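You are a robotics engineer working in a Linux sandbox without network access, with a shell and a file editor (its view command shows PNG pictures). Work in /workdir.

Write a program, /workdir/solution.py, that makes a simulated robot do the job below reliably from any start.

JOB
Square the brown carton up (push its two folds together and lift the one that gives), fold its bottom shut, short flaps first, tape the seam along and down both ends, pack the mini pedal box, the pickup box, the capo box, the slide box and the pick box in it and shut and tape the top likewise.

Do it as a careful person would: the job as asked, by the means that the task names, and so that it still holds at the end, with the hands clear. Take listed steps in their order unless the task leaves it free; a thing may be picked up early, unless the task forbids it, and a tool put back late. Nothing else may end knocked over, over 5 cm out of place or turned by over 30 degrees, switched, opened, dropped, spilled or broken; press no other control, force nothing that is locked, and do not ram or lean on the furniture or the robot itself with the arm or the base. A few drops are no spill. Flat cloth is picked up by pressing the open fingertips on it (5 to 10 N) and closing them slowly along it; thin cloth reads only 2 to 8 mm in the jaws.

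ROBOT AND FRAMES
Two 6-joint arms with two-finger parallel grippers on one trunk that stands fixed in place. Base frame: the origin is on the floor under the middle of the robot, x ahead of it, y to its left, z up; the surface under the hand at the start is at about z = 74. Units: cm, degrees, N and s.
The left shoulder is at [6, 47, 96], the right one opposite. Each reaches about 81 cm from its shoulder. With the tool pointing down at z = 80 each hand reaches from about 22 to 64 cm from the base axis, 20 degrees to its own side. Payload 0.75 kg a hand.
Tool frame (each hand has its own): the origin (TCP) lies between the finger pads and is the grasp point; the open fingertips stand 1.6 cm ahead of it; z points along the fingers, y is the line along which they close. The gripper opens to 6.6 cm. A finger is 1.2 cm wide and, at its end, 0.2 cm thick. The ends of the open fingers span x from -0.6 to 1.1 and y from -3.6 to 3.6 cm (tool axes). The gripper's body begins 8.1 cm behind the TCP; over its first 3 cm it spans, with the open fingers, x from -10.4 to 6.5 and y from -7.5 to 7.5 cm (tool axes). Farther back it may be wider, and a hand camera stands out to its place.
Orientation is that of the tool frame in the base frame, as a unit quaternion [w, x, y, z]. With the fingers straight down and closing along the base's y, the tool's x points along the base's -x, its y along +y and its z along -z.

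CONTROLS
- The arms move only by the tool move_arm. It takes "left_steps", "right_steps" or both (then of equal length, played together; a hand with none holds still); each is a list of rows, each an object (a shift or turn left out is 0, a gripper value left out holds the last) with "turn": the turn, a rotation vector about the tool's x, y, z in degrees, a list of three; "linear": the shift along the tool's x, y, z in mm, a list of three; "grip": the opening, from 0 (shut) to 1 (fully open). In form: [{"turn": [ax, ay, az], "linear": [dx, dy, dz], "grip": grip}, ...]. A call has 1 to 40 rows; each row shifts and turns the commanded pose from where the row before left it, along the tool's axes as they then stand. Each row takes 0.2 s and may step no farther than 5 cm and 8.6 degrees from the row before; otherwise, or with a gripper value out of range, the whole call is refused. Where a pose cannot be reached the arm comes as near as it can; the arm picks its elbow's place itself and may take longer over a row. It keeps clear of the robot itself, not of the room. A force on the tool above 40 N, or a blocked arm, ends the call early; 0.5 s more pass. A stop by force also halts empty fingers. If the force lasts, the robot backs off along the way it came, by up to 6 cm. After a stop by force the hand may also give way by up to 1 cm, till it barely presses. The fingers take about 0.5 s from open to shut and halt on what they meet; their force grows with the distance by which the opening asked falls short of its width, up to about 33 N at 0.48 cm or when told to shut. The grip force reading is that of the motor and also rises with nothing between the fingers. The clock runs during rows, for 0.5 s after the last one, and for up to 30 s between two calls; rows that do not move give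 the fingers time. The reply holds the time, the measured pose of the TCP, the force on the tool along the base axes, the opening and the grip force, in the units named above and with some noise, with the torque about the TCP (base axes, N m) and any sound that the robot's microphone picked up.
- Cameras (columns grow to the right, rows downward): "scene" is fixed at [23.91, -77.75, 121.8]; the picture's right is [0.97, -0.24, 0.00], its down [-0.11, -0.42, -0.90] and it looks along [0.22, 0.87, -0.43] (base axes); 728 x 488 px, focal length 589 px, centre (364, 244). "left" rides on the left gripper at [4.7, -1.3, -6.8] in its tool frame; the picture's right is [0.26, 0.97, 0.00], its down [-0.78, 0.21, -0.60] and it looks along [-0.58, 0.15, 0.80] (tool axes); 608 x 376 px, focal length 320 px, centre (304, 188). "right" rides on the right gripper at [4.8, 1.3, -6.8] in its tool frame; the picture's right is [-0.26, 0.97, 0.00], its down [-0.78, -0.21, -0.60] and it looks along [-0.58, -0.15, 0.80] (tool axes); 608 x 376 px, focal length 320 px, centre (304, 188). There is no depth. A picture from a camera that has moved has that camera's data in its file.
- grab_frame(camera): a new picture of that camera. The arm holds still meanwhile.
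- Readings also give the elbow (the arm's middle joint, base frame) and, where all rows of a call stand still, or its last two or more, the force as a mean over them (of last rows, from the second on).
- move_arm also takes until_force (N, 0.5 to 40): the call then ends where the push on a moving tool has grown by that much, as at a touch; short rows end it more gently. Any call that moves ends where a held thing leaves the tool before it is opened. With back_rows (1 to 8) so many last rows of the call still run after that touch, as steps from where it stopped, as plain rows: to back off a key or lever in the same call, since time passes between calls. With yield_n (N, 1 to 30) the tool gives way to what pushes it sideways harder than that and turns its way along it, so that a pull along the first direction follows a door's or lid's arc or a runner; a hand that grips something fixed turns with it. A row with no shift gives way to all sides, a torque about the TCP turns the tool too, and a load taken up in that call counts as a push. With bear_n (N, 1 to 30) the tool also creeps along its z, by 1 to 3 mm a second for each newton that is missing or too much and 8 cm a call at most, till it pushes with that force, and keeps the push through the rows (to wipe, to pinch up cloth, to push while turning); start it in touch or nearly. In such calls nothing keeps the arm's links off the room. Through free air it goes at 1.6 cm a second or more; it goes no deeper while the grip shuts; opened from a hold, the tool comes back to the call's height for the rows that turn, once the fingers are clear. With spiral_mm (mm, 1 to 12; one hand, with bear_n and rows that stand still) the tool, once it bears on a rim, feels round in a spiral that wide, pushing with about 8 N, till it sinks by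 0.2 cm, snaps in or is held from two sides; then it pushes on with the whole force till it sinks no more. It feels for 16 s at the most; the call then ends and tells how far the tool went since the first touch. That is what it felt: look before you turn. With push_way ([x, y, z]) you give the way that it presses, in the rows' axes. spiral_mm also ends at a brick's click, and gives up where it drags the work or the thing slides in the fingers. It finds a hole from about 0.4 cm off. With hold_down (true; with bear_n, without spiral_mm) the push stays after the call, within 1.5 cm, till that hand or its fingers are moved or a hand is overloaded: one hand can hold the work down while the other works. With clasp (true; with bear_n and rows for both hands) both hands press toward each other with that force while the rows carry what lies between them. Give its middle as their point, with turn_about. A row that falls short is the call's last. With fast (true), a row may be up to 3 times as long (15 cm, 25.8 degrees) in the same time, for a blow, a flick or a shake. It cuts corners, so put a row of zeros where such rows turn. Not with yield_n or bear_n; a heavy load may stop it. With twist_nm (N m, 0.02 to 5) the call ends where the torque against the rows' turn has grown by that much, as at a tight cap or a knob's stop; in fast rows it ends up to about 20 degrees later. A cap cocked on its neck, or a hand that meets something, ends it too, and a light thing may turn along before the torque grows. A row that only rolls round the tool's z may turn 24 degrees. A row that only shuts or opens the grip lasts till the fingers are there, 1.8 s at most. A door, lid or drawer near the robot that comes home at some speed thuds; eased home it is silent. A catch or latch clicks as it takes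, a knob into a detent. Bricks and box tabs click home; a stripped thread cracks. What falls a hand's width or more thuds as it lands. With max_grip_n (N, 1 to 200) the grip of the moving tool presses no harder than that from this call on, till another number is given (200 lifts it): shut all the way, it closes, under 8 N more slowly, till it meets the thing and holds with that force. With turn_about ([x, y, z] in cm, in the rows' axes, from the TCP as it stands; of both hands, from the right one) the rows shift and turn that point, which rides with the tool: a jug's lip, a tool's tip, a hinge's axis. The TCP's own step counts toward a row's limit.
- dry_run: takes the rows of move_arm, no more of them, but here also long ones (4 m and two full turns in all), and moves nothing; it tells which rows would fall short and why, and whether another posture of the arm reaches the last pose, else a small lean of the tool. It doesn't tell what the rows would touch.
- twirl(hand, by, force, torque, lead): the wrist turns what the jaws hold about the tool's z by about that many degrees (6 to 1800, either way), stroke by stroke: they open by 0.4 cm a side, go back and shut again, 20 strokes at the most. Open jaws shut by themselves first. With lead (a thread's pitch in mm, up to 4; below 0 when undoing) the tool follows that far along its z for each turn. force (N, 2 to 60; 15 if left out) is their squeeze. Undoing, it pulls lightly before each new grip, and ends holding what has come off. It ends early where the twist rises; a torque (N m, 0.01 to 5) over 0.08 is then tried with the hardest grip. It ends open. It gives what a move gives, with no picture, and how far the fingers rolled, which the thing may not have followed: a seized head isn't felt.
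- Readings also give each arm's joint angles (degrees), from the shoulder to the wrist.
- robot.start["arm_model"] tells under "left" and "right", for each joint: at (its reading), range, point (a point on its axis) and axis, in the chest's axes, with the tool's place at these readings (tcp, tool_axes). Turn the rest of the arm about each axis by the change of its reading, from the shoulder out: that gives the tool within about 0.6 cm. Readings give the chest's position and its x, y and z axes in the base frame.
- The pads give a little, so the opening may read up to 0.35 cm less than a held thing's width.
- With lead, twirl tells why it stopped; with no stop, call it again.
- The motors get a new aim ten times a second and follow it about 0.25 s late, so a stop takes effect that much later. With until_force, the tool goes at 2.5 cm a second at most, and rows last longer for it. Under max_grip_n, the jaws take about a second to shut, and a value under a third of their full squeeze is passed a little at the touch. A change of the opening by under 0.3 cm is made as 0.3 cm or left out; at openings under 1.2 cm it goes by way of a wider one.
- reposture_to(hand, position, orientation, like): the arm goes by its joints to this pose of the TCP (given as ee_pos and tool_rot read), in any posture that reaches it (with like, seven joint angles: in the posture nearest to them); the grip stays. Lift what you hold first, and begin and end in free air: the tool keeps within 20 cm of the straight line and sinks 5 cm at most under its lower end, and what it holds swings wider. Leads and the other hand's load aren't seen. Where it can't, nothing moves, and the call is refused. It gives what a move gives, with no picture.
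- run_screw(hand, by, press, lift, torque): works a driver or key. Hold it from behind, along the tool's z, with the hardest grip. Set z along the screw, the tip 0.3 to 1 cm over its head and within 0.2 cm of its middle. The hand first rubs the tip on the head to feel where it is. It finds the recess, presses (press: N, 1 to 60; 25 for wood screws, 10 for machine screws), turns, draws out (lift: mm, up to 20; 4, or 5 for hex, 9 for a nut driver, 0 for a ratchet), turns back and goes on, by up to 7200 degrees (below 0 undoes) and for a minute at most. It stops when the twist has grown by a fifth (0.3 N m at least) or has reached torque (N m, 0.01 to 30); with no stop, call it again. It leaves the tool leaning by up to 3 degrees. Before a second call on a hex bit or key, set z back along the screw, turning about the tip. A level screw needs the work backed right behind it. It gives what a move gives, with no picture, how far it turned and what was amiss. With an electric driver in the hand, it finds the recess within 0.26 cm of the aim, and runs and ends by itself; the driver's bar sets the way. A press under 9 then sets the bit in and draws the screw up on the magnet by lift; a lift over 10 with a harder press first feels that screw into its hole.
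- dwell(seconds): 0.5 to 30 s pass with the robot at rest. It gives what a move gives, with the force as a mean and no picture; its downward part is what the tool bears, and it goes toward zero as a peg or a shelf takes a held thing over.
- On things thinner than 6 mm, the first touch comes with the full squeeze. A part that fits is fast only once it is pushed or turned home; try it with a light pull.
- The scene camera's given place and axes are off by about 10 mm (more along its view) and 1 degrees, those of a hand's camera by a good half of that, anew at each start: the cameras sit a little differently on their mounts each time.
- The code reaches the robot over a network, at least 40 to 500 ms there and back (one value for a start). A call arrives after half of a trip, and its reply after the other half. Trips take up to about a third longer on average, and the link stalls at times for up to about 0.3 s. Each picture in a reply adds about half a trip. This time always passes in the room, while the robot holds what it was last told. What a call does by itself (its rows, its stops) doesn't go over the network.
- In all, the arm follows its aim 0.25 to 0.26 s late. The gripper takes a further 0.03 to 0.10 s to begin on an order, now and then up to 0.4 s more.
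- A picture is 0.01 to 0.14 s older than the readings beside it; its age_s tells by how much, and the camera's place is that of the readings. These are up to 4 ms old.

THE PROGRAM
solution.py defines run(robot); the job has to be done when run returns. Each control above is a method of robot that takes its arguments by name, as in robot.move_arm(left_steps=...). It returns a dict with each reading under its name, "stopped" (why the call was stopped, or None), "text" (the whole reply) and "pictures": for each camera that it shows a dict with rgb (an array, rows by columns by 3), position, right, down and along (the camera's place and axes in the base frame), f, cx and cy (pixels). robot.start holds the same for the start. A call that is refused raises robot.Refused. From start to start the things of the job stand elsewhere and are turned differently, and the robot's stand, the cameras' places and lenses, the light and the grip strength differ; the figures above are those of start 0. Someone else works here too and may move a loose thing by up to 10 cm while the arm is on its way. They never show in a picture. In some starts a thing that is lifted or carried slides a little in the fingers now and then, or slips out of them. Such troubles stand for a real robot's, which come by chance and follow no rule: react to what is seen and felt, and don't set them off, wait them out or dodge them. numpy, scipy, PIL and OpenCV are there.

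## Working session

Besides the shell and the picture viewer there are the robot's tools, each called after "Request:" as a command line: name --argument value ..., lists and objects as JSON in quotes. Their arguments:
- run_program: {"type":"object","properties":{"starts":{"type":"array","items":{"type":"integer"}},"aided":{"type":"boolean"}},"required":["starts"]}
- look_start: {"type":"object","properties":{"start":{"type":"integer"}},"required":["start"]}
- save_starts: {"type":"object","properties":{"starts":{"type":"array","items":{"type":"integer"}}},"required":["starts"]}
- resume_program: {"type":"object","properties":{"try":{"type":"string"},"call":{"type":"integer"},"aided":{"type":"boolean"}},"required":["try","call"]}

Start 0 reads:
time_s: 0.0
left_ee_pos: [35.4, 22.25, 102.29]
left_tool_rot: [-0.004, 0.0, 1.0, 0.003]
left_wrist_force: [0.5, -0.2, 0.4]
left_ft_torque: [0.0, -0.04, 0.01]
left_grip_width: 6.59
left_finger_force: 0.0
left_joint angles: [40.1, 5.5, 0.0, 90.3, 0.1, 84.9, 40.0]
left_elbow: [12.72, 41.29, 125.31]
right_ee_pos: [33.81, -10.33, 98.92]
right_tool_rot: [-0.004, -0.001, 1.0, -0.004]
right_wrist_force: [-0.3, 0.0, -0.3]
right_ft_torque: [-0.04, 0.05, 0.03]
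right_grip_width: 6.59
right_finger_force: 0.1
right_joint angles: [52.8, 21.2, 0.0, 74.4, 0.1, 85.1, 52.6]
right_elbow: [15.89, -33.9, 121.79]
chest position: [-0.02, -0.0, 96.0]
chest axes: [[1.0, 0.0004, 0.0], [-0.0004, 1.0, 0.0], [0.0, 0.0, 1.0]]
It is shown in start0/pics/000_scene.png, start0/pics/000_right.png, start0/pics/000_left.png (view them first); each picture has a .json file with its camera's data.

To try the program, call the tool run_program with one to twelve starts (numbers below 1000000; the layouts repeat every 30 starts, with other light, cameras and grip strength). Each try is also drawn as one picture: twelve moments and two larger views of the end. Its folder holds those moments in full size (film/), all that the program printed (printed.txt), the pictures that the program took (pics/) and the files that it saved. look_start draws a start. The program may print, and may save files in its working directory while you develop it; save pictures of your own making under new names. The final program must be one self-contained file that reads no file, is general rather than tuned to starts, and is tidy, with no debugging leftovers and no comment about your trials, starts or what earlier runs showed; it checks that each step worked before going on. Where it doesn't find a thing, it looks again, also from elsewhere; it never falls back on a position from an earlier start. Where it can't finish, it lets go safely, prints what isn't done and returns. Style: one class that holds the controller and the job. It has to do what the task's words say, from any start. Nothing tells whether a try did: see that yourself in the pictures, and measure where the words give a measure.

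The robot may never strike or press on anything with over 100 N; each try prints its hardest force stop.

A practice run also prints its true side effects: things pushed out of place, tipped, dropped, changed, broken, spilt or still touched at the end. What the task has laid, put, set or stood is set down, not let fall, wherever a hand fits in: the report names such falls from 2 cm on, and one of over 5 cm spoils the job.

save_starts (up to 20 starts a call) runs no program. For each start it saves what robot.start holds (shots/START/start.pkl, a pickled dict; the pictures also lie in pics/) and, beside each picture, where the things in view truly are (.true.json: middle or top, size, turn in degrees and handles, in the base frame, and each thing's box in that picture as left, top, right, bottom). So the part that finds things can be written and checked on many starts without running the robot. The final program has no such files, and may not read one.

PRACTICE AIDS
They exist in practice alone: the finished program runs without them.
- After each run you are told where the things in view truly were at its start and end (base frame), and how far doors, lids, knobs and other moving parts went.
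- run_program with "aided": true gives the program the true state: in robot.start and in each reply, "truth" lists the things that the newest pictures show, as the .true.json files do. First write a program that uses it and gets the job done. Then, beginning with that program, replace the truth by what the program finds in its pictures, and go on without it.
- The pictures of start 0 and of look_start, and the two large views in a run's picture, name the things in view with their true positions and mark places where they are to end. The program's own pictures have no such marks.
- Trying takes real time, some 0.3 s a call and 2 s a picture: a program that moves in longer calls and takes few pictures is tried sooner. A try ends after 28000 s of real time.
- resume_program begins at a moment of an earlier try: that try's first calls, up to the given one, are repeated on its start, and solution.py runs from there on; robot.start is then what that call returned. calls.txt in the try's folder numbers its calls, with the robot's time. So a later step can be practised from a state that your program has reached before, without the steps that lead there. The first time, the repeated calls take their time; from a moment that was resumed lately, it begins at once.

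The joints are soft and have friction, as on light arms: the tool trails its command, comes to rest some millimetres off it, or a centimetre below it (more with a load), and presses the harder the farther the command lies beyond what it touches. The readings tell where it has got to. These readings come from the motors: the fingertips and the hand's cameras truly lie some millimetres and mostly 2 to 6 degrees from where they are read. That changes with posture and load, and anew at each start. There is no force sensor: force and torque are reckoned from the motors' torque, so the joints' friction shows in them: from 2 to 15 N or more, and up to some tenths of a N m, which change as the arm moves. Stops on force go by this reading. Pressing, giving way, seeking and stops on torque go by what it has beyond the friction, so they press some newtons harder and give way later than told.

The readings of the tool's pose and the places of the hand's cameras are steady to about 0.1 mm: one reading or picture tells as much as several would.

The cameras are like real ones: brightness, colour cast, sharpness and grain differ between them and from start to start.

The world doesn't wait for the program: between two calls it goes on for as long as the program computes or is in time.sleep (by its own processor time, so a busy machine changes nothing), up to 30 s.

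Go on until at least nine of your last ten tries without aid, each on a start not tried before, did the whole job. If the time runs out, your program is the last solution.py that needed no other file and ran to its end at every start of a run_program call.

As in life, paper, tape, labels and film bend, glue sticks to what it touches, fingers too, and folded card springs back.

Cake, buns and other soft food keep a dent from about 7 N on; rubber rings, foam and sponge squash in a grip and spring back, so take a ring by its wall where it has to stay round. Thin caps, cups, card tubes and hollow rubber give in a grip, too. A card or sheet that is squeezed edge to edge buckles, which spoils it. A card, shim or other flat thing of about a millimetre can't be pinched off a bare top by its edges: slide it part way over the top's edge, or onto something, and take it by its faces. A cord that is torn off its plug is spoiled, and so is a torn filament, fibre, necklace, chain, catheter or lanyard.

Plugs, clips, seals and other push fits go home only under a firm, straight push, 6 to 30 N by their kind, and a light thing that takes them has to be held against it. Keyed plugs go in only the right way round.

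```bash
cd /workdir; ls -laR . | head -50; cat start0/pics/*.json; nproc; free -g; python3 -c "import numpy, scipy, cv2, PIL; print(numpy.__version__, scipy.__version__, cv2.__version__, PIL.__version__)"
```

```text
.:
total 16
drwxr-xr-x  4 agent agent 4096 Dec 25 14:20 .
drwxr-xr-x 22 root  root  4096 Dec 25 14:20 ..
drwxr-xr-x  2 agent agent 4096 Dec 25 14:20 pics
drwxr-xr-x  3 agent agent 4096 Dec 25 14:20 start0

./pics:
total 8
drwxr-xr-x 2 agent agent 4096 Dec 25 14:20 .
drwxr-xr-x 4 agent agent 4096 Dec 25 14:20 ..

./start0:
total 12
drwxr-xr-x 3 agent agent 4096 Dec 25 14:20 .
drwxr-xr-x 4 agent agent 4096 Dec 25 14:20 ..
drwxr-xr-x 2 agent agent 4096 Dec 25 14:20 pics

./start0/pics:
total 1204
drwxr-xr-x 2 agent agent   4096 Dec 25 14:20 .
drwxr-xr-x 3 agent agent   4096 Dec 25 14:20 ..
-rw-r--r-- 1 agent agent    193 Jan  1  1970 000_left.json
-rw-r--r-- 1 agent agent 310807 Jan  1  1970 000_left.png
-rw-r--r-- 1 agent agent    198 Jan  1  1970 000_right.json
-rw-r--r-- 1 agent agent 312151 Jan  1  1970 000_right.png
-rw-r--r-- 1 agent agent    193 Jan  1  1970 000_scene.json
-rw-r--r-- 1 agent agent 583464 Jan  1  1970 000_scene.png
{"position": [30.7, 20.95, 109.12], "right": [-0.2567, 0.9665, 0.0087], "down": [0.782, 0.2024, 0.5896], "along": [0.568, 0.1582, -0.8077], "f": 320.1, "cx": 304.0, "cy": 188.0, "age_s": 0.037}{"position": [29.13, -8.98, 105.66], "right": [0.2532, 0.9674, -0.0111], "down": [0.7821, -0.1979, 0.5909], "along": [0.5693, -0.1583, -0.8067], "f": 320.1, "cx": 304.0, "cy": 188.0, "age_s": 0.022}{"position": [23.91, -77.75, 121.8], "right": [0.9701, -0.2429, 0.0], "down": [-0.1052, -0.42, -0.9014], "along": [0.2189, 0.8744, -0.433], "f": 588.9, "cx": 364.0, "cy": 244.0, "age_s": 0.043}2
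               total        used        free      shared  buff/cache   available
Mem:               3           0           3           0           0           3
Swap:              0           0           0
2.3.5 1.16.1 4.12.0 12.3.0
```

View /workdir/start0/pics/000_scene.png

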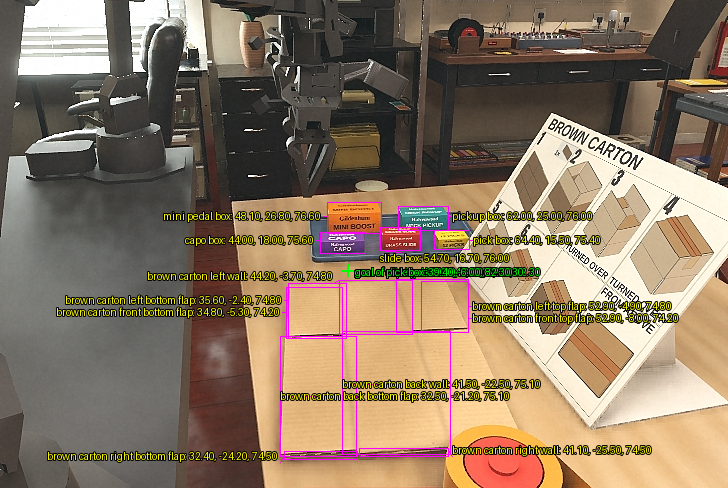

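View /workdir/start0/pics/000_right.png

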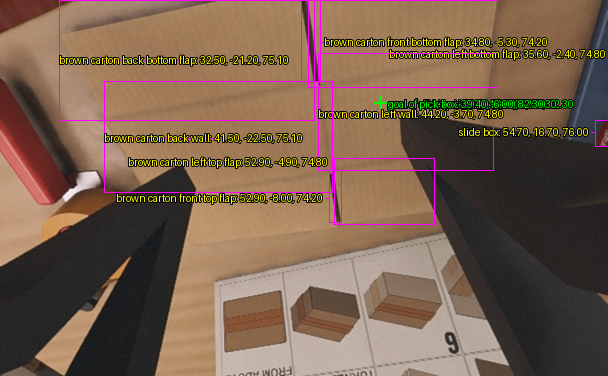

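View /workdir/start0/pics/000_left.png

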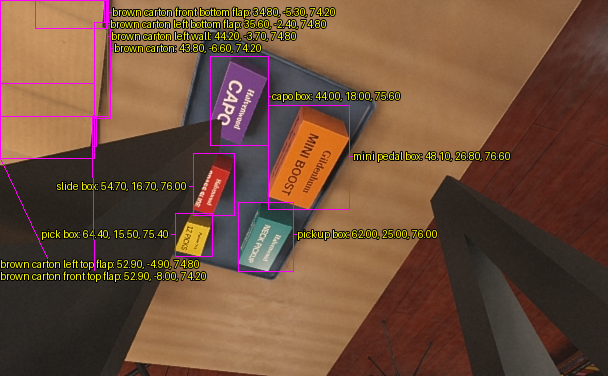

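Request:
save_starts --starts '[0,1,2,3,4,5,6,7,8,9,10,11,12,13,14,15,16,17,18,19]'

```text
shots/0: start.pkl, pics/000_scene.true.json, pics/000_right.true.json, pics/000_left.true.json
shots/1: start.pkl, pics/000_scene.true.json, pics/000_right.true.json, pics/000_left.true.json
shots/2: start.pkl, pics/000_scene.true.json, pics/000_right.true.json, pics/000_left.true.json
shots/3: start.pkl, pics/000_scene.true.json, pics/000_right.true.json, pics/000_left.true.json
shots/4: start.pkl, pics/000_scene.true.json, pics/000_right.true.json, pics/000_left.true.json
shots/5: start.pkl, pics/000_scene.true.json, pics/000_right.true.json, pics/000_left.true.json
shots/6: start.pkl, pics/000_scene.true.json, pics/000_right.true.json, pics/000_left.true.json
shots/7: start.pkl, pics/000_scene.true.json, pics/000_right.true.json, pics/000_left.true.json
shots/8: start.pkl, pics/000_scene.true.json, pics/000_right.true.json, pics/000_left.true.json
shots/9: start.pkl, pics/000_scene.true.json, pics/000_right.true.json, pics/000_left.true.json
shots/10: start.pkl, pics/000_scene.true.json, pics/000_right.true.json, pics/000_left.true.json
shots/11: start.pkl, pics/000_scene.true.json, pics/000_right.true.json, pics/000_left.true.json
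shots/12: start.pkl, pics/000_scene.true.json, pics/000_right.true.json, pics/000_left.true.json
shots/13: start.pkl, pics/000_scene.true.json, pics/000_right.true.json, pics/000_left.true.json
shots/14: start.pkl, pics/000_scene.true.json, pics/000_right.true.json, pics/000_left.true.json
shots/15: start.pkl, pics/000_scene.true.json, pics/000_right.true.json, pics/000_left.true.json
shots/16: start.pkl, pics/000_scene.true.json, pics/000_right.true.json, pics/000_left.true.json
shots/17: start.pkl, pics/000_scene.true.json, pics/000_right.true.json, pics/000_left.true.json
shots/18: start.pkl, pics/000_scene.true.json, pics/000_right.true.json, pics/000_left.true.json
shots/19: start.pkl, pics/000_scene.true.json, pics/000_right.true.json, pics/000_left.true.json
```

```bash
cd /workdir; ls shots/0 shots/0/pics; cat shots/0/pics/000_scene.true.json; echo; python3 -c "
import pickle
d=pickle.load(open('shots/0/start.pkl','rb'))
for k,v in d.items():
    if k!='pictures': print(k,':',v)
print({k:{a:(b if a!='rgb' else b.shape) for a,b in v.items()} for k,v in d['pictures'].items()})
"
```

```text
shots/0:
pics
start.pkl

shots/0/pics:
000_left.json
000_left.png
000_left.true.json
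000_right.json
000_right.png
000_right.true.json
000_scene.json
000_scene.png
000_scene.true.json
{"time_s": 0.0, "things": [{"name": "brown carton", "centre": [43.8, -6.6, 74.2], "size": [22.0, 10.1, 0.4], "yaw": -98.0, "tilt": 0, "foot_top_z": [74.0, 74.3]}, {"name": "mini pedal box", "centre": [48.1, 26.8, 76.6], "size": [10.2, 5.2, 4.4], "yaw": -7.0, "tilt": 0, "foot_top_z": [74.4, 78.8], "box": [327, 202, 381, 233]}, {"name": "brown carton inside", "top": [39.4, -6.0, 82.3], "size": [20.8, 14.8], "yaw": -98.0}, {"name": "pickup box", "centre": [62.0, 25.0, 76.0], "size": [9.2, 4.6, 3.2], "yaw": -7.0, "tilt": 0, "foot_top_z": [74.4, 77.6], "box": [398, 206, 448, 230]}, {"name": "capo box", "centre": [44.0, 18.0, 75.6], "size": [8.0, 3.8, 2.4], "yaw": -9.0, "tilt": 0, "foot_top_z": [74.4, 76.8], "box": [320, 232, 365, 253]}, {"name": "slide box", "centre": [54.7, 16.7, 76.0], "size": [7.0, 3.2, 3.2], "yaw": -9.0, "tilt": 0, "foot_top_z": [74.4, 77.6], "box": [380, 227, 420, 250]}, {"name": "pick box", "centre": [64.4, 15.5, 75.4], "size": [5.8, 3.6, 2.0], "yaw": -6.0, "tilt": 0, "foot_top_z": [74.4, 76.4], "box": [434, 230, 469, 249]}, {"name": "brown carton front bottom flap", "centre": [34.8, -5.3, 74.2], "handles": [[32.1, -1.4, 74.2]], "moves": "turns", "axis": [0.14, 0.99, 0.0], "pivot": [38.8, -5.9, 74.2], "now": 0.0, "shut_open": [90.0, 0.0], "box": [286, 287, 342, 338]}, {"name": "brown carton left bottom flap", "centre": [35.6, -2.4, 74.8], "handles": [[32.0, -4.5, 74.9]], "moves": "turns", "axis": [-0.14, -0.99, 0.03], "pivot": [39.6, -3.0, 74.8], "now": 0.0, "shut_open": [90.0, 0.0], "box": [288, 283, 346, 338]}, {"name": "brown carton back bottom flap", "centre": [32.5, -21.2, 75.1], "handles": [[28.8, -24.2, 75.1]], "moves": "turns", "axis": [-0.14, -0.99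, 0.0], "pivot": [36.5, -21.8, 75.1], "now": 0.0, "shut_open": [90.0, 0.0], "box": [280, 336, 356, 456]}, {"name": "brown carton left wall", "centre": [44.2, -3.7, 74.8], "moves": "turns", "axis": [-0.99, 0.14, 0.0], "pivot": [43.1, -11.6, 74.9], "now": 2.0, "shut_open": [90.0, 0.0], "box": [339, 280, 412, 334]}, {"name": "brown carton back wall", "centre": [41.5, -22.5, 75.1], "moves": "turns", "axis": [-0.99, 0.14, 0.0], "pivot": [40.0, -33.4, 74.9], "now": 178.0, "shut_open": [90.0, 0.0], "box": [342, 331, 450, 454]}, {"name": "brown carton right bottom flap", "centre": [32.4, -24.2, 74.5], "handles": [[29.6, -21.2, 74.4]], "moves": "turns", "axis": [0.14, 0.99, -0.03], "pivot": [36.5, -24.8, 74.5], "now": -0.0, "shut_open": [90.0, 0.0], "box": [284, 451, 357, 459]}, {"name": "brown carton right wall", "centre": [41.1, -25.5, 74.5], "moves": "turns", "axis": [-0.99, 0.14, 0.0], "pivot": [42.2, -17.5, 74.3], "now": 2.0, "shut_open": [90.0, 0.0], "box": [359, 448, 448, 456]}, {"name": "brown carton left top flap", "centre": [52.9, -4.9, 74.8], "handles": [[56.1, -5.4, 74.8]], "moves": "turns", "axis": [0.14, 0.99, -0.03], "pivot": [48.9, -4.3, 74.8], "now": 0.0, "shut_open": [90.0, 0.0], "box": [396, 279, 468, 332]}, {"name": "brown carton front top flap", "centre": [52.9, -8.0, 74.2], "handles": [[56.0, -8.4, 74.2]], "moves": "turns", "axis": [-0.14, -0.99, 0.0], "pivot": [48.8, -7.4, 74.2], "now": 0.0, "shut_open": [90.0, 0.0], "box": [421, 281, 468, 332]}]}
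stopped : None
text : time_s: 0.0
left_ee_pos: [35.4, 22.25, 102.29]
left_tool_rot: [-0.004, 0.0, 1.0, 0.003]
left_wrist_force: [0.5, -0.2, 0.4]
left_ft_torque: [0.0, -0.04, 0.01]
left_grip_width: 6.59
left_finger_force: 0.0
left_joint angles: [40.1, 5.5, 0.0, 90.3, 0.1, 84.9, 40.0]
left_elbow: [12.72, 41.29, 125.31]
right_ee_pos: [33.81, -10.33, 98.92]
right_tool_rot: [-0.004, -0.001, 1.0, -0.004]
right_wrist_force: [-0.3, 0.0, -0.3]
right_ft_torque: [-0.04, 0.05, 0.03]
right_grip_width: 6.59
right_finger_force: 0.1
right_joint angles: [52.8, 21.2, 0.0, 74.4, 0.1, 85.1, 52.6]
right_elbow: [15.89, -33.9, 121.79]
chest position: [-0.02, -0.0, 96.0]
chest axes: [[1.0, 0.0004, 0.0], [-0.0004, 1.0, 0.0], [0.0, 0.0, 1.0]]
time_s : 0.0
left_ee_pos : [35.4, 22.25, 102.29]
left_tool_rot : [-0.004, 0.0, 1.0, 0.003]
left_wrist_force : [0.5, -0.2, 0.4]
left_ft_torque : [0.0, -0.04, 0.01]
left_grip_width : 6.59
left_finger_force : 0.0
left_joint angles : [40.1, 5.5, 0.0, 90.3, 0.1, 84.9, 40.0]
left_elbow : [12.72, 41.29, 125.31]
right_ee_pos : [33.81, -10.33, 98.92]
right_tool_rot : [-0.004, -0.001, 1.0, -0.004]
right_wrist_force : [-0.3, 0.0, -0.3]
right_ft_torque : [-0.04, 0.05, 0.03]
right_grip_width : 6.59
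right_finger_force : 0.1
right_joint angles : [52.8, 21.2, 0.0, 74.4, 0.1, 85.1, 52.6]
right_elbow : [15.89, -33.9, 121.79]
chest position : [-0.02, -0.0, 96.0]
chest axes : [[1.0, 0.0004, 0.0], [-0.0004, 1.0, 0.0], [0.0, 0.0, 1.0]]
arm_model : {'left': {'at': [40.06, 5.53, 0.0, 90.27, 0.07, 84.86, 39.97], 'range': [[-175.0, 175.0], [-104.0, 70.0], [0.0, 0.0], [2.0, 178.0], [-175.0, 175.0], [-105.0, 126.0], [-175.0, 175.0]], 'point': [[6.0, 47.0, -4.81], [6.0, 47.0, 0.0], [6.0, 47.0, 0.0], [12.75, 41.33, 29.29], [27.98, 28.52, 27.27], [35.59, 22.12, 26.26], [35.49, 22.19, 15.78]], 'axis': [[0.0, 0.0, -1.0], [0.6435, 0.7654, 0.0], [0.0, 0.0, 0.0], [0.6435, 0.7654, 0.0], [-0.7615, 0.6403, 0.101], [0.6434, 0.7655, -0.0012], [0.0096, -0.0065, 0.9999]], 'slides': [False, False, False, False, False, False, False], 'tcp': [35.41, 22.25, 6.29], 'tool_axes': [[-1.0, 0.0005, 0.0088], [0.0006, 1.0, 0.0065], [-0.0088, 0.0065, -0.9999]]}, 'right': {'at': [52.78, 21.21, 0.0, 74.37, 0.1, 85.12, 52.64], 'range': [[-175.0, 175.0], [-104.0, 70.0], [0.0, 0.0], [2.0, 178.0], [-175.0, 175.0], [-105.0, 126.0], [-175.0, 175.0]], 'point': [[6.0, -47.0, -4.8], [6.0, -47.0, 0.0], [6.0, -47.0, 0.0], [15.92, -33.94, 25.81], [27.97, -18.09, 23.87], [33.99, -10.16, 22.89], [33.89, -10.25, 12.42]], 'axis': [[0.0, 0.0, 1.0], [-0.7963, 0.6049, 0.0], [0.0, 0.0, 0.0], [-0.7963, 0.6049, 0.0], [0.602, 0.7925, -0.0973], [-0.7962, 0.6051, 0.0018], [-0.0089, -0.0087, -0.9999]], 'slides': [False, False, False, False, False, False, False], 'tcp': [33.82, -10.33, 2.92], 'tool_axes': [[-1.0, -0.0014, 0.0081], [-0.0015, 1.0, -0.0087], [-0.0081, -0.0087, -0.9999]]}}
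{'scene': {'position': array([ 23.91, -77.75, 121.8 ]), 'right': array([ 0.9701, -0.2429,  0.    ]), 'down': array([-0.1052, -0.42  , -0.9014]), 'along': array([ 0.2189,  0.8744, -0.433 ]), 'f': 588.9, 'cx': 364.0, 'cy': 244.0, 'age_s': 0.043, 'rgb': (488, 728, 3)}, 'right': {'position': array([ 29.13,  -8.98, 105.66]), 'right': array([ 0.2532,  0.9674, -0.0111]), 'down': array([ 0.7821, -0.1979,  0.5909]), 'along': array([ 0.5693, -0.1583, -0.8067]), 'f': 320.1, 'cx': 304.0, 'cy': 188.0, 'age_s': 0.022, 'rgb': (376, 608, 3)}, 'left': {'position': array([ 30.7 ,  20.95, 109.12]), 'right': array([-0.2567,  0.9665,  0.0087]), 'down': array([0.782 , 0.2024, 0.5896]), 'along': array([ 0.568 ,  0.1582, -0.8077]), 'f': 320.1, 'cx': 304.0, 'cy': 188.0, 'age_s': 0.037, 'rgb': (376, 608, 3)}}
```

Request:
save_starts --starts '[20,21,22,23,24,25,26,27,28,29]'

```text
shots/20: start.pkl, pics/000_scene.true.json, pics/000_right.true.json, pics/000_left.true.json
shots/21: start.pkl, pics/000_scene.true.json, pics/000_right.true.json, pics/000_left.true.json
shots/22: start.pkl, pics/000_scene.true.json, pics/000_right.true.json, pics/000_left.true.json
shots/23: start.pkl, pics/000_scene.true.json, pics/000_right.true.json, pics/000_left.true.json
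shots/24: start.pkl, pics/000_scene.true.json, pics/000_right.true.json, pics/000_left.true.json
shots/25: start.pkl, pics/000_scene.true.json, pics/000_right.true.json, pics/000_left.true.json
shots/26: start.pkl, pics/000_scene.true.json, pics/000_right.true.json, pics/000_left.true.json
shots/27: start.pkl, pics/000_scene.true.json, pics/000_right.true.json, pics/000_left.true.json
shots/28: start.pkl, pics/000_scene.true.json, pics/000_right.true.json, pics/000_left.true.json
shots/29: start.pkl, pics/000_scene.true.json, pics/000_right.true.json, pics/000_left.true.json
```

```bash
cd /workdir; mkdir -p tmp; cat > tmp/sheet.py <<'E'
import sys, numpy as np, pickle, cv2
from PIL import Image
def sheet(ims, cols, out, scale=1.0):
    ims=[cv2.resize(i,None,fx=scale,fy=scale,interpolation=cv2.INTER_AREA if scale<1 else cv2.INTER_CUBIC) for i in ims]
    h=max(i.shape[0] for i in ims); w=max(i.shape[1] for i in ims)
    rows=(len(ims)+cols-1)//cols
    S=np.zeros((rows*h,cols*w,3),np.uint8)
    for k,i in enumerate(ims):
        S[k//cols*h:k//cols*h+i.shape[0],k%cols*w:k%cols*w+i.shape[1]]=i
    Image.fromarray(S).save(out)
if __name__=='__main__':
    cam=sys.argv[1]; ss=[int(a) for a in sys.argv[2].split(',')]
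    ims=[]
    for s in ss:
        d=pickle.load(open(f'shots/{s}/start.pkl','rb')); im=d['pictures'][cam]['rgb'].copy()
        cv2.putText(im,str(s),(5,25),0,0.9,(255,255,0),2); ims.append(im)
    sheet(ims,int(sys.argv[3]),'tmp/s.png',float(sys.argv[4]))
E
python3 tmp/sheet.py scene 0,1,2,3,4,5,6,7,8 3 0.9
```

```text
(no output)
```

View /workdir/tmp/s.png

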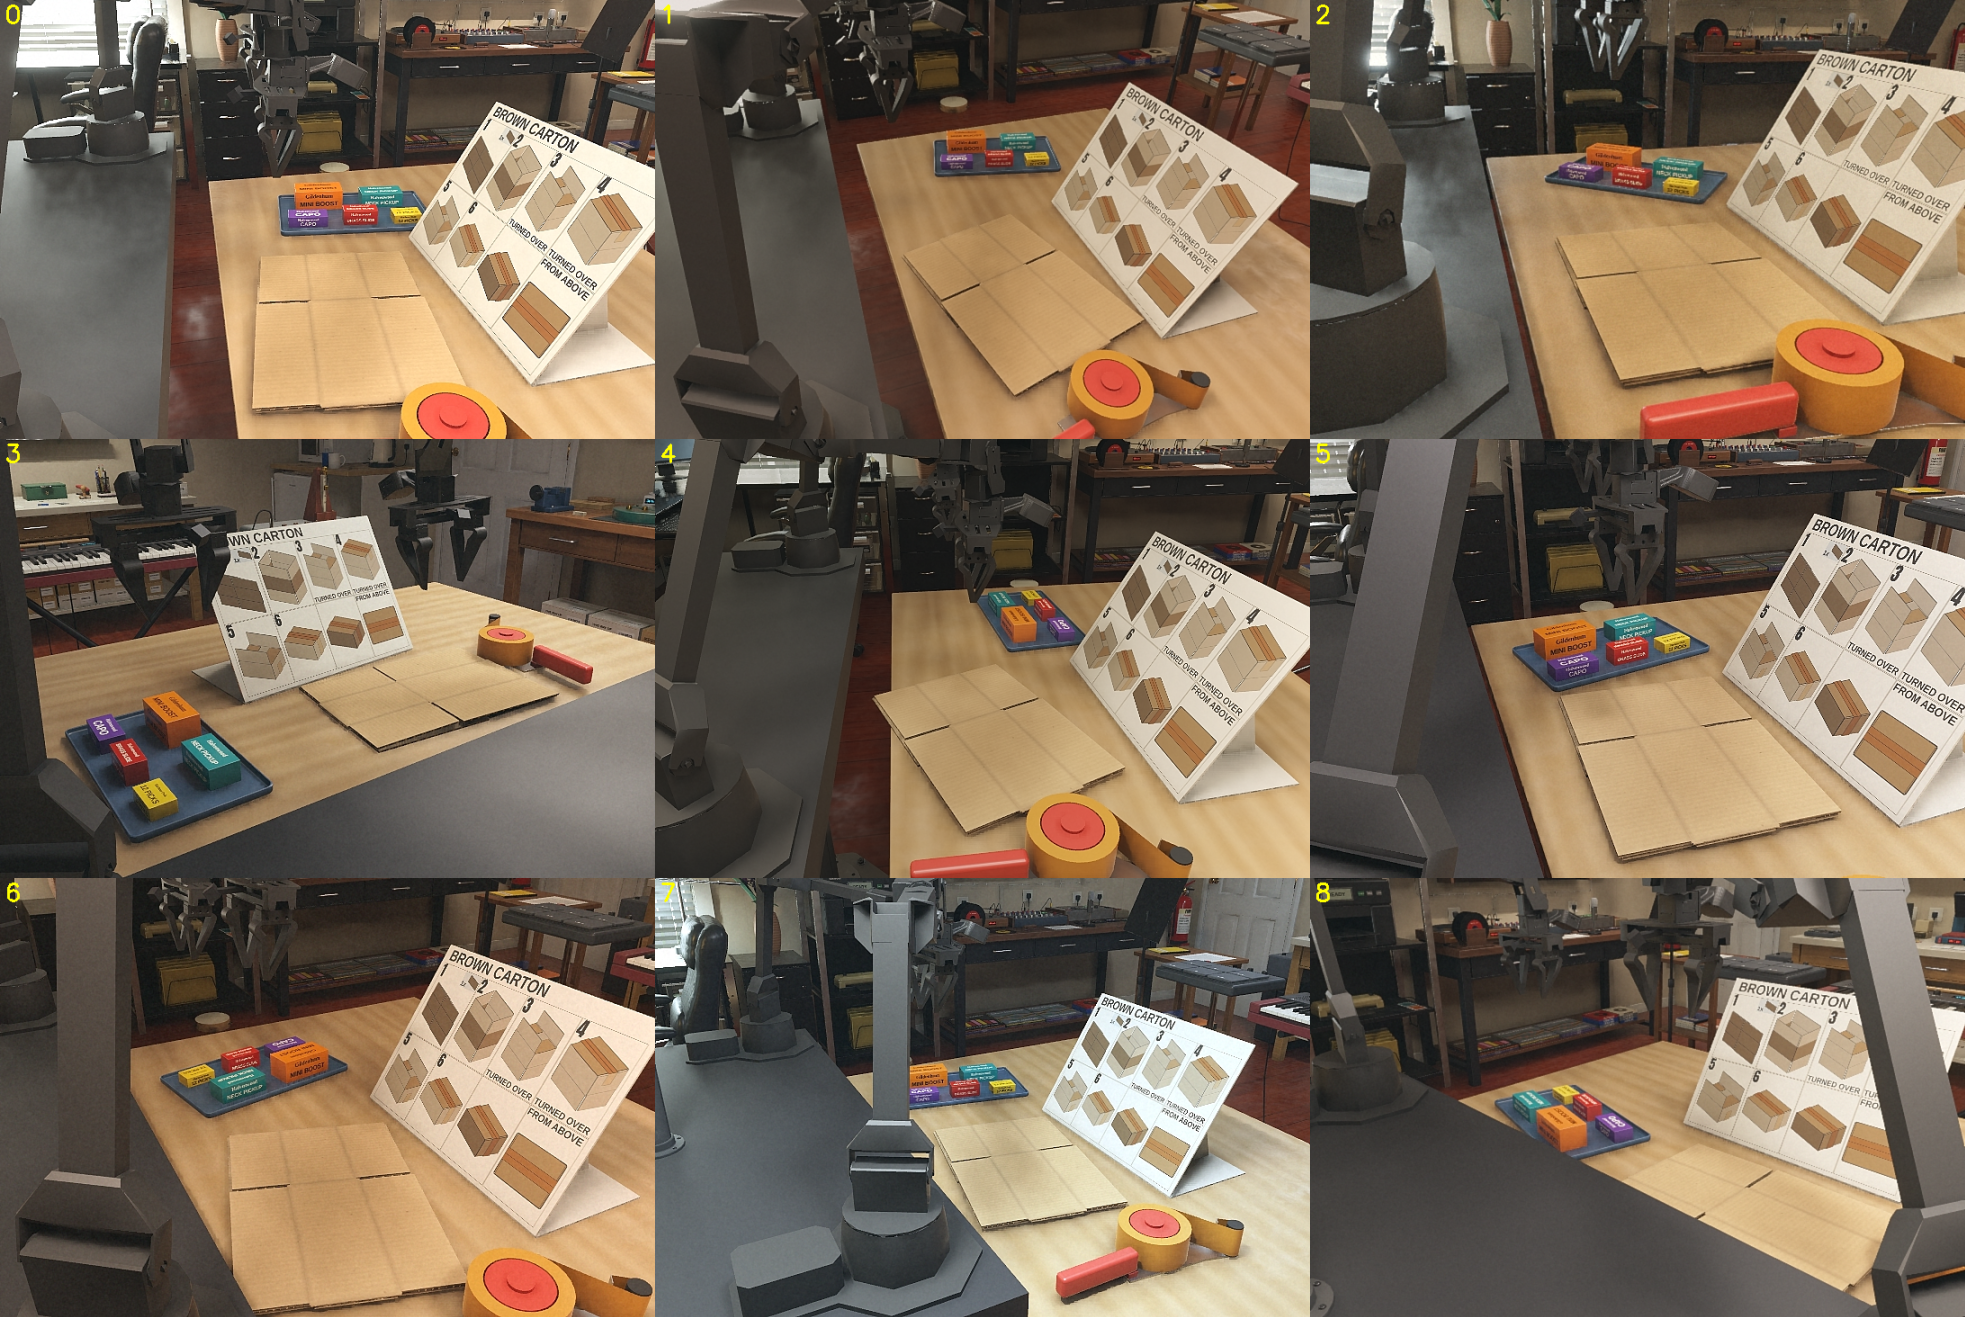

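```bash
cd /workdir; python3 tmp/sheet.py scene 9,10,11,12,13,14,15,16,17,18,19,20,21,22,23,24,25,26,27,28,29 4 0.68; python3 - <<'E'
import json,pickle
for s in range(30):
    T={}
    for c in ('scene','left','right'):
        for t in json.load(open(f'shots/{s}/pics/000_{c}.true.json'))['things']:
            T[t['name']]=t
    d=pickle.load(open(f'shots/{s}/start.pkl','rb'))
    print(s, 'carton',T['brown carton']['centre'],T['brown carton']['size'],T['brown carton']['yaw'],'inside',T.get('brown carton inside'), 'cam',d['pictures']['scene']['position'], d['chest position'])
    print('    ',[(k,T[k].get('centre'),T[k].get('size'),T[k].get('yaw')) for k in T if 'carton' not in k and k not in('pickup box','capo box','slide box')])
E
```

```text
0 carton [43.8, -6.6, 74.2] [22.0, 10.1, 0.4] -98.0 inside {'name': 'brown carton inside', 'top': [39.4, -6.0, 82.3], 'size': [20.8, 14.8], 'yaw': -98.0} cam [ 23.91 -77.75 121.8 ] [-0.02, -0.0, 96.0]
     [('mini pedal box', [48.1, 26.8, 76.6], [10.2, 5.2, 4.4], -7.0), ('pick box', [64.4, 15.5, 75.4], [5.8, 3.6, 2.0], -6.0)]Traceback (most recent call last):
  File "<stdin>", line 8, in <module>
KeyError: 'brown carton'
```

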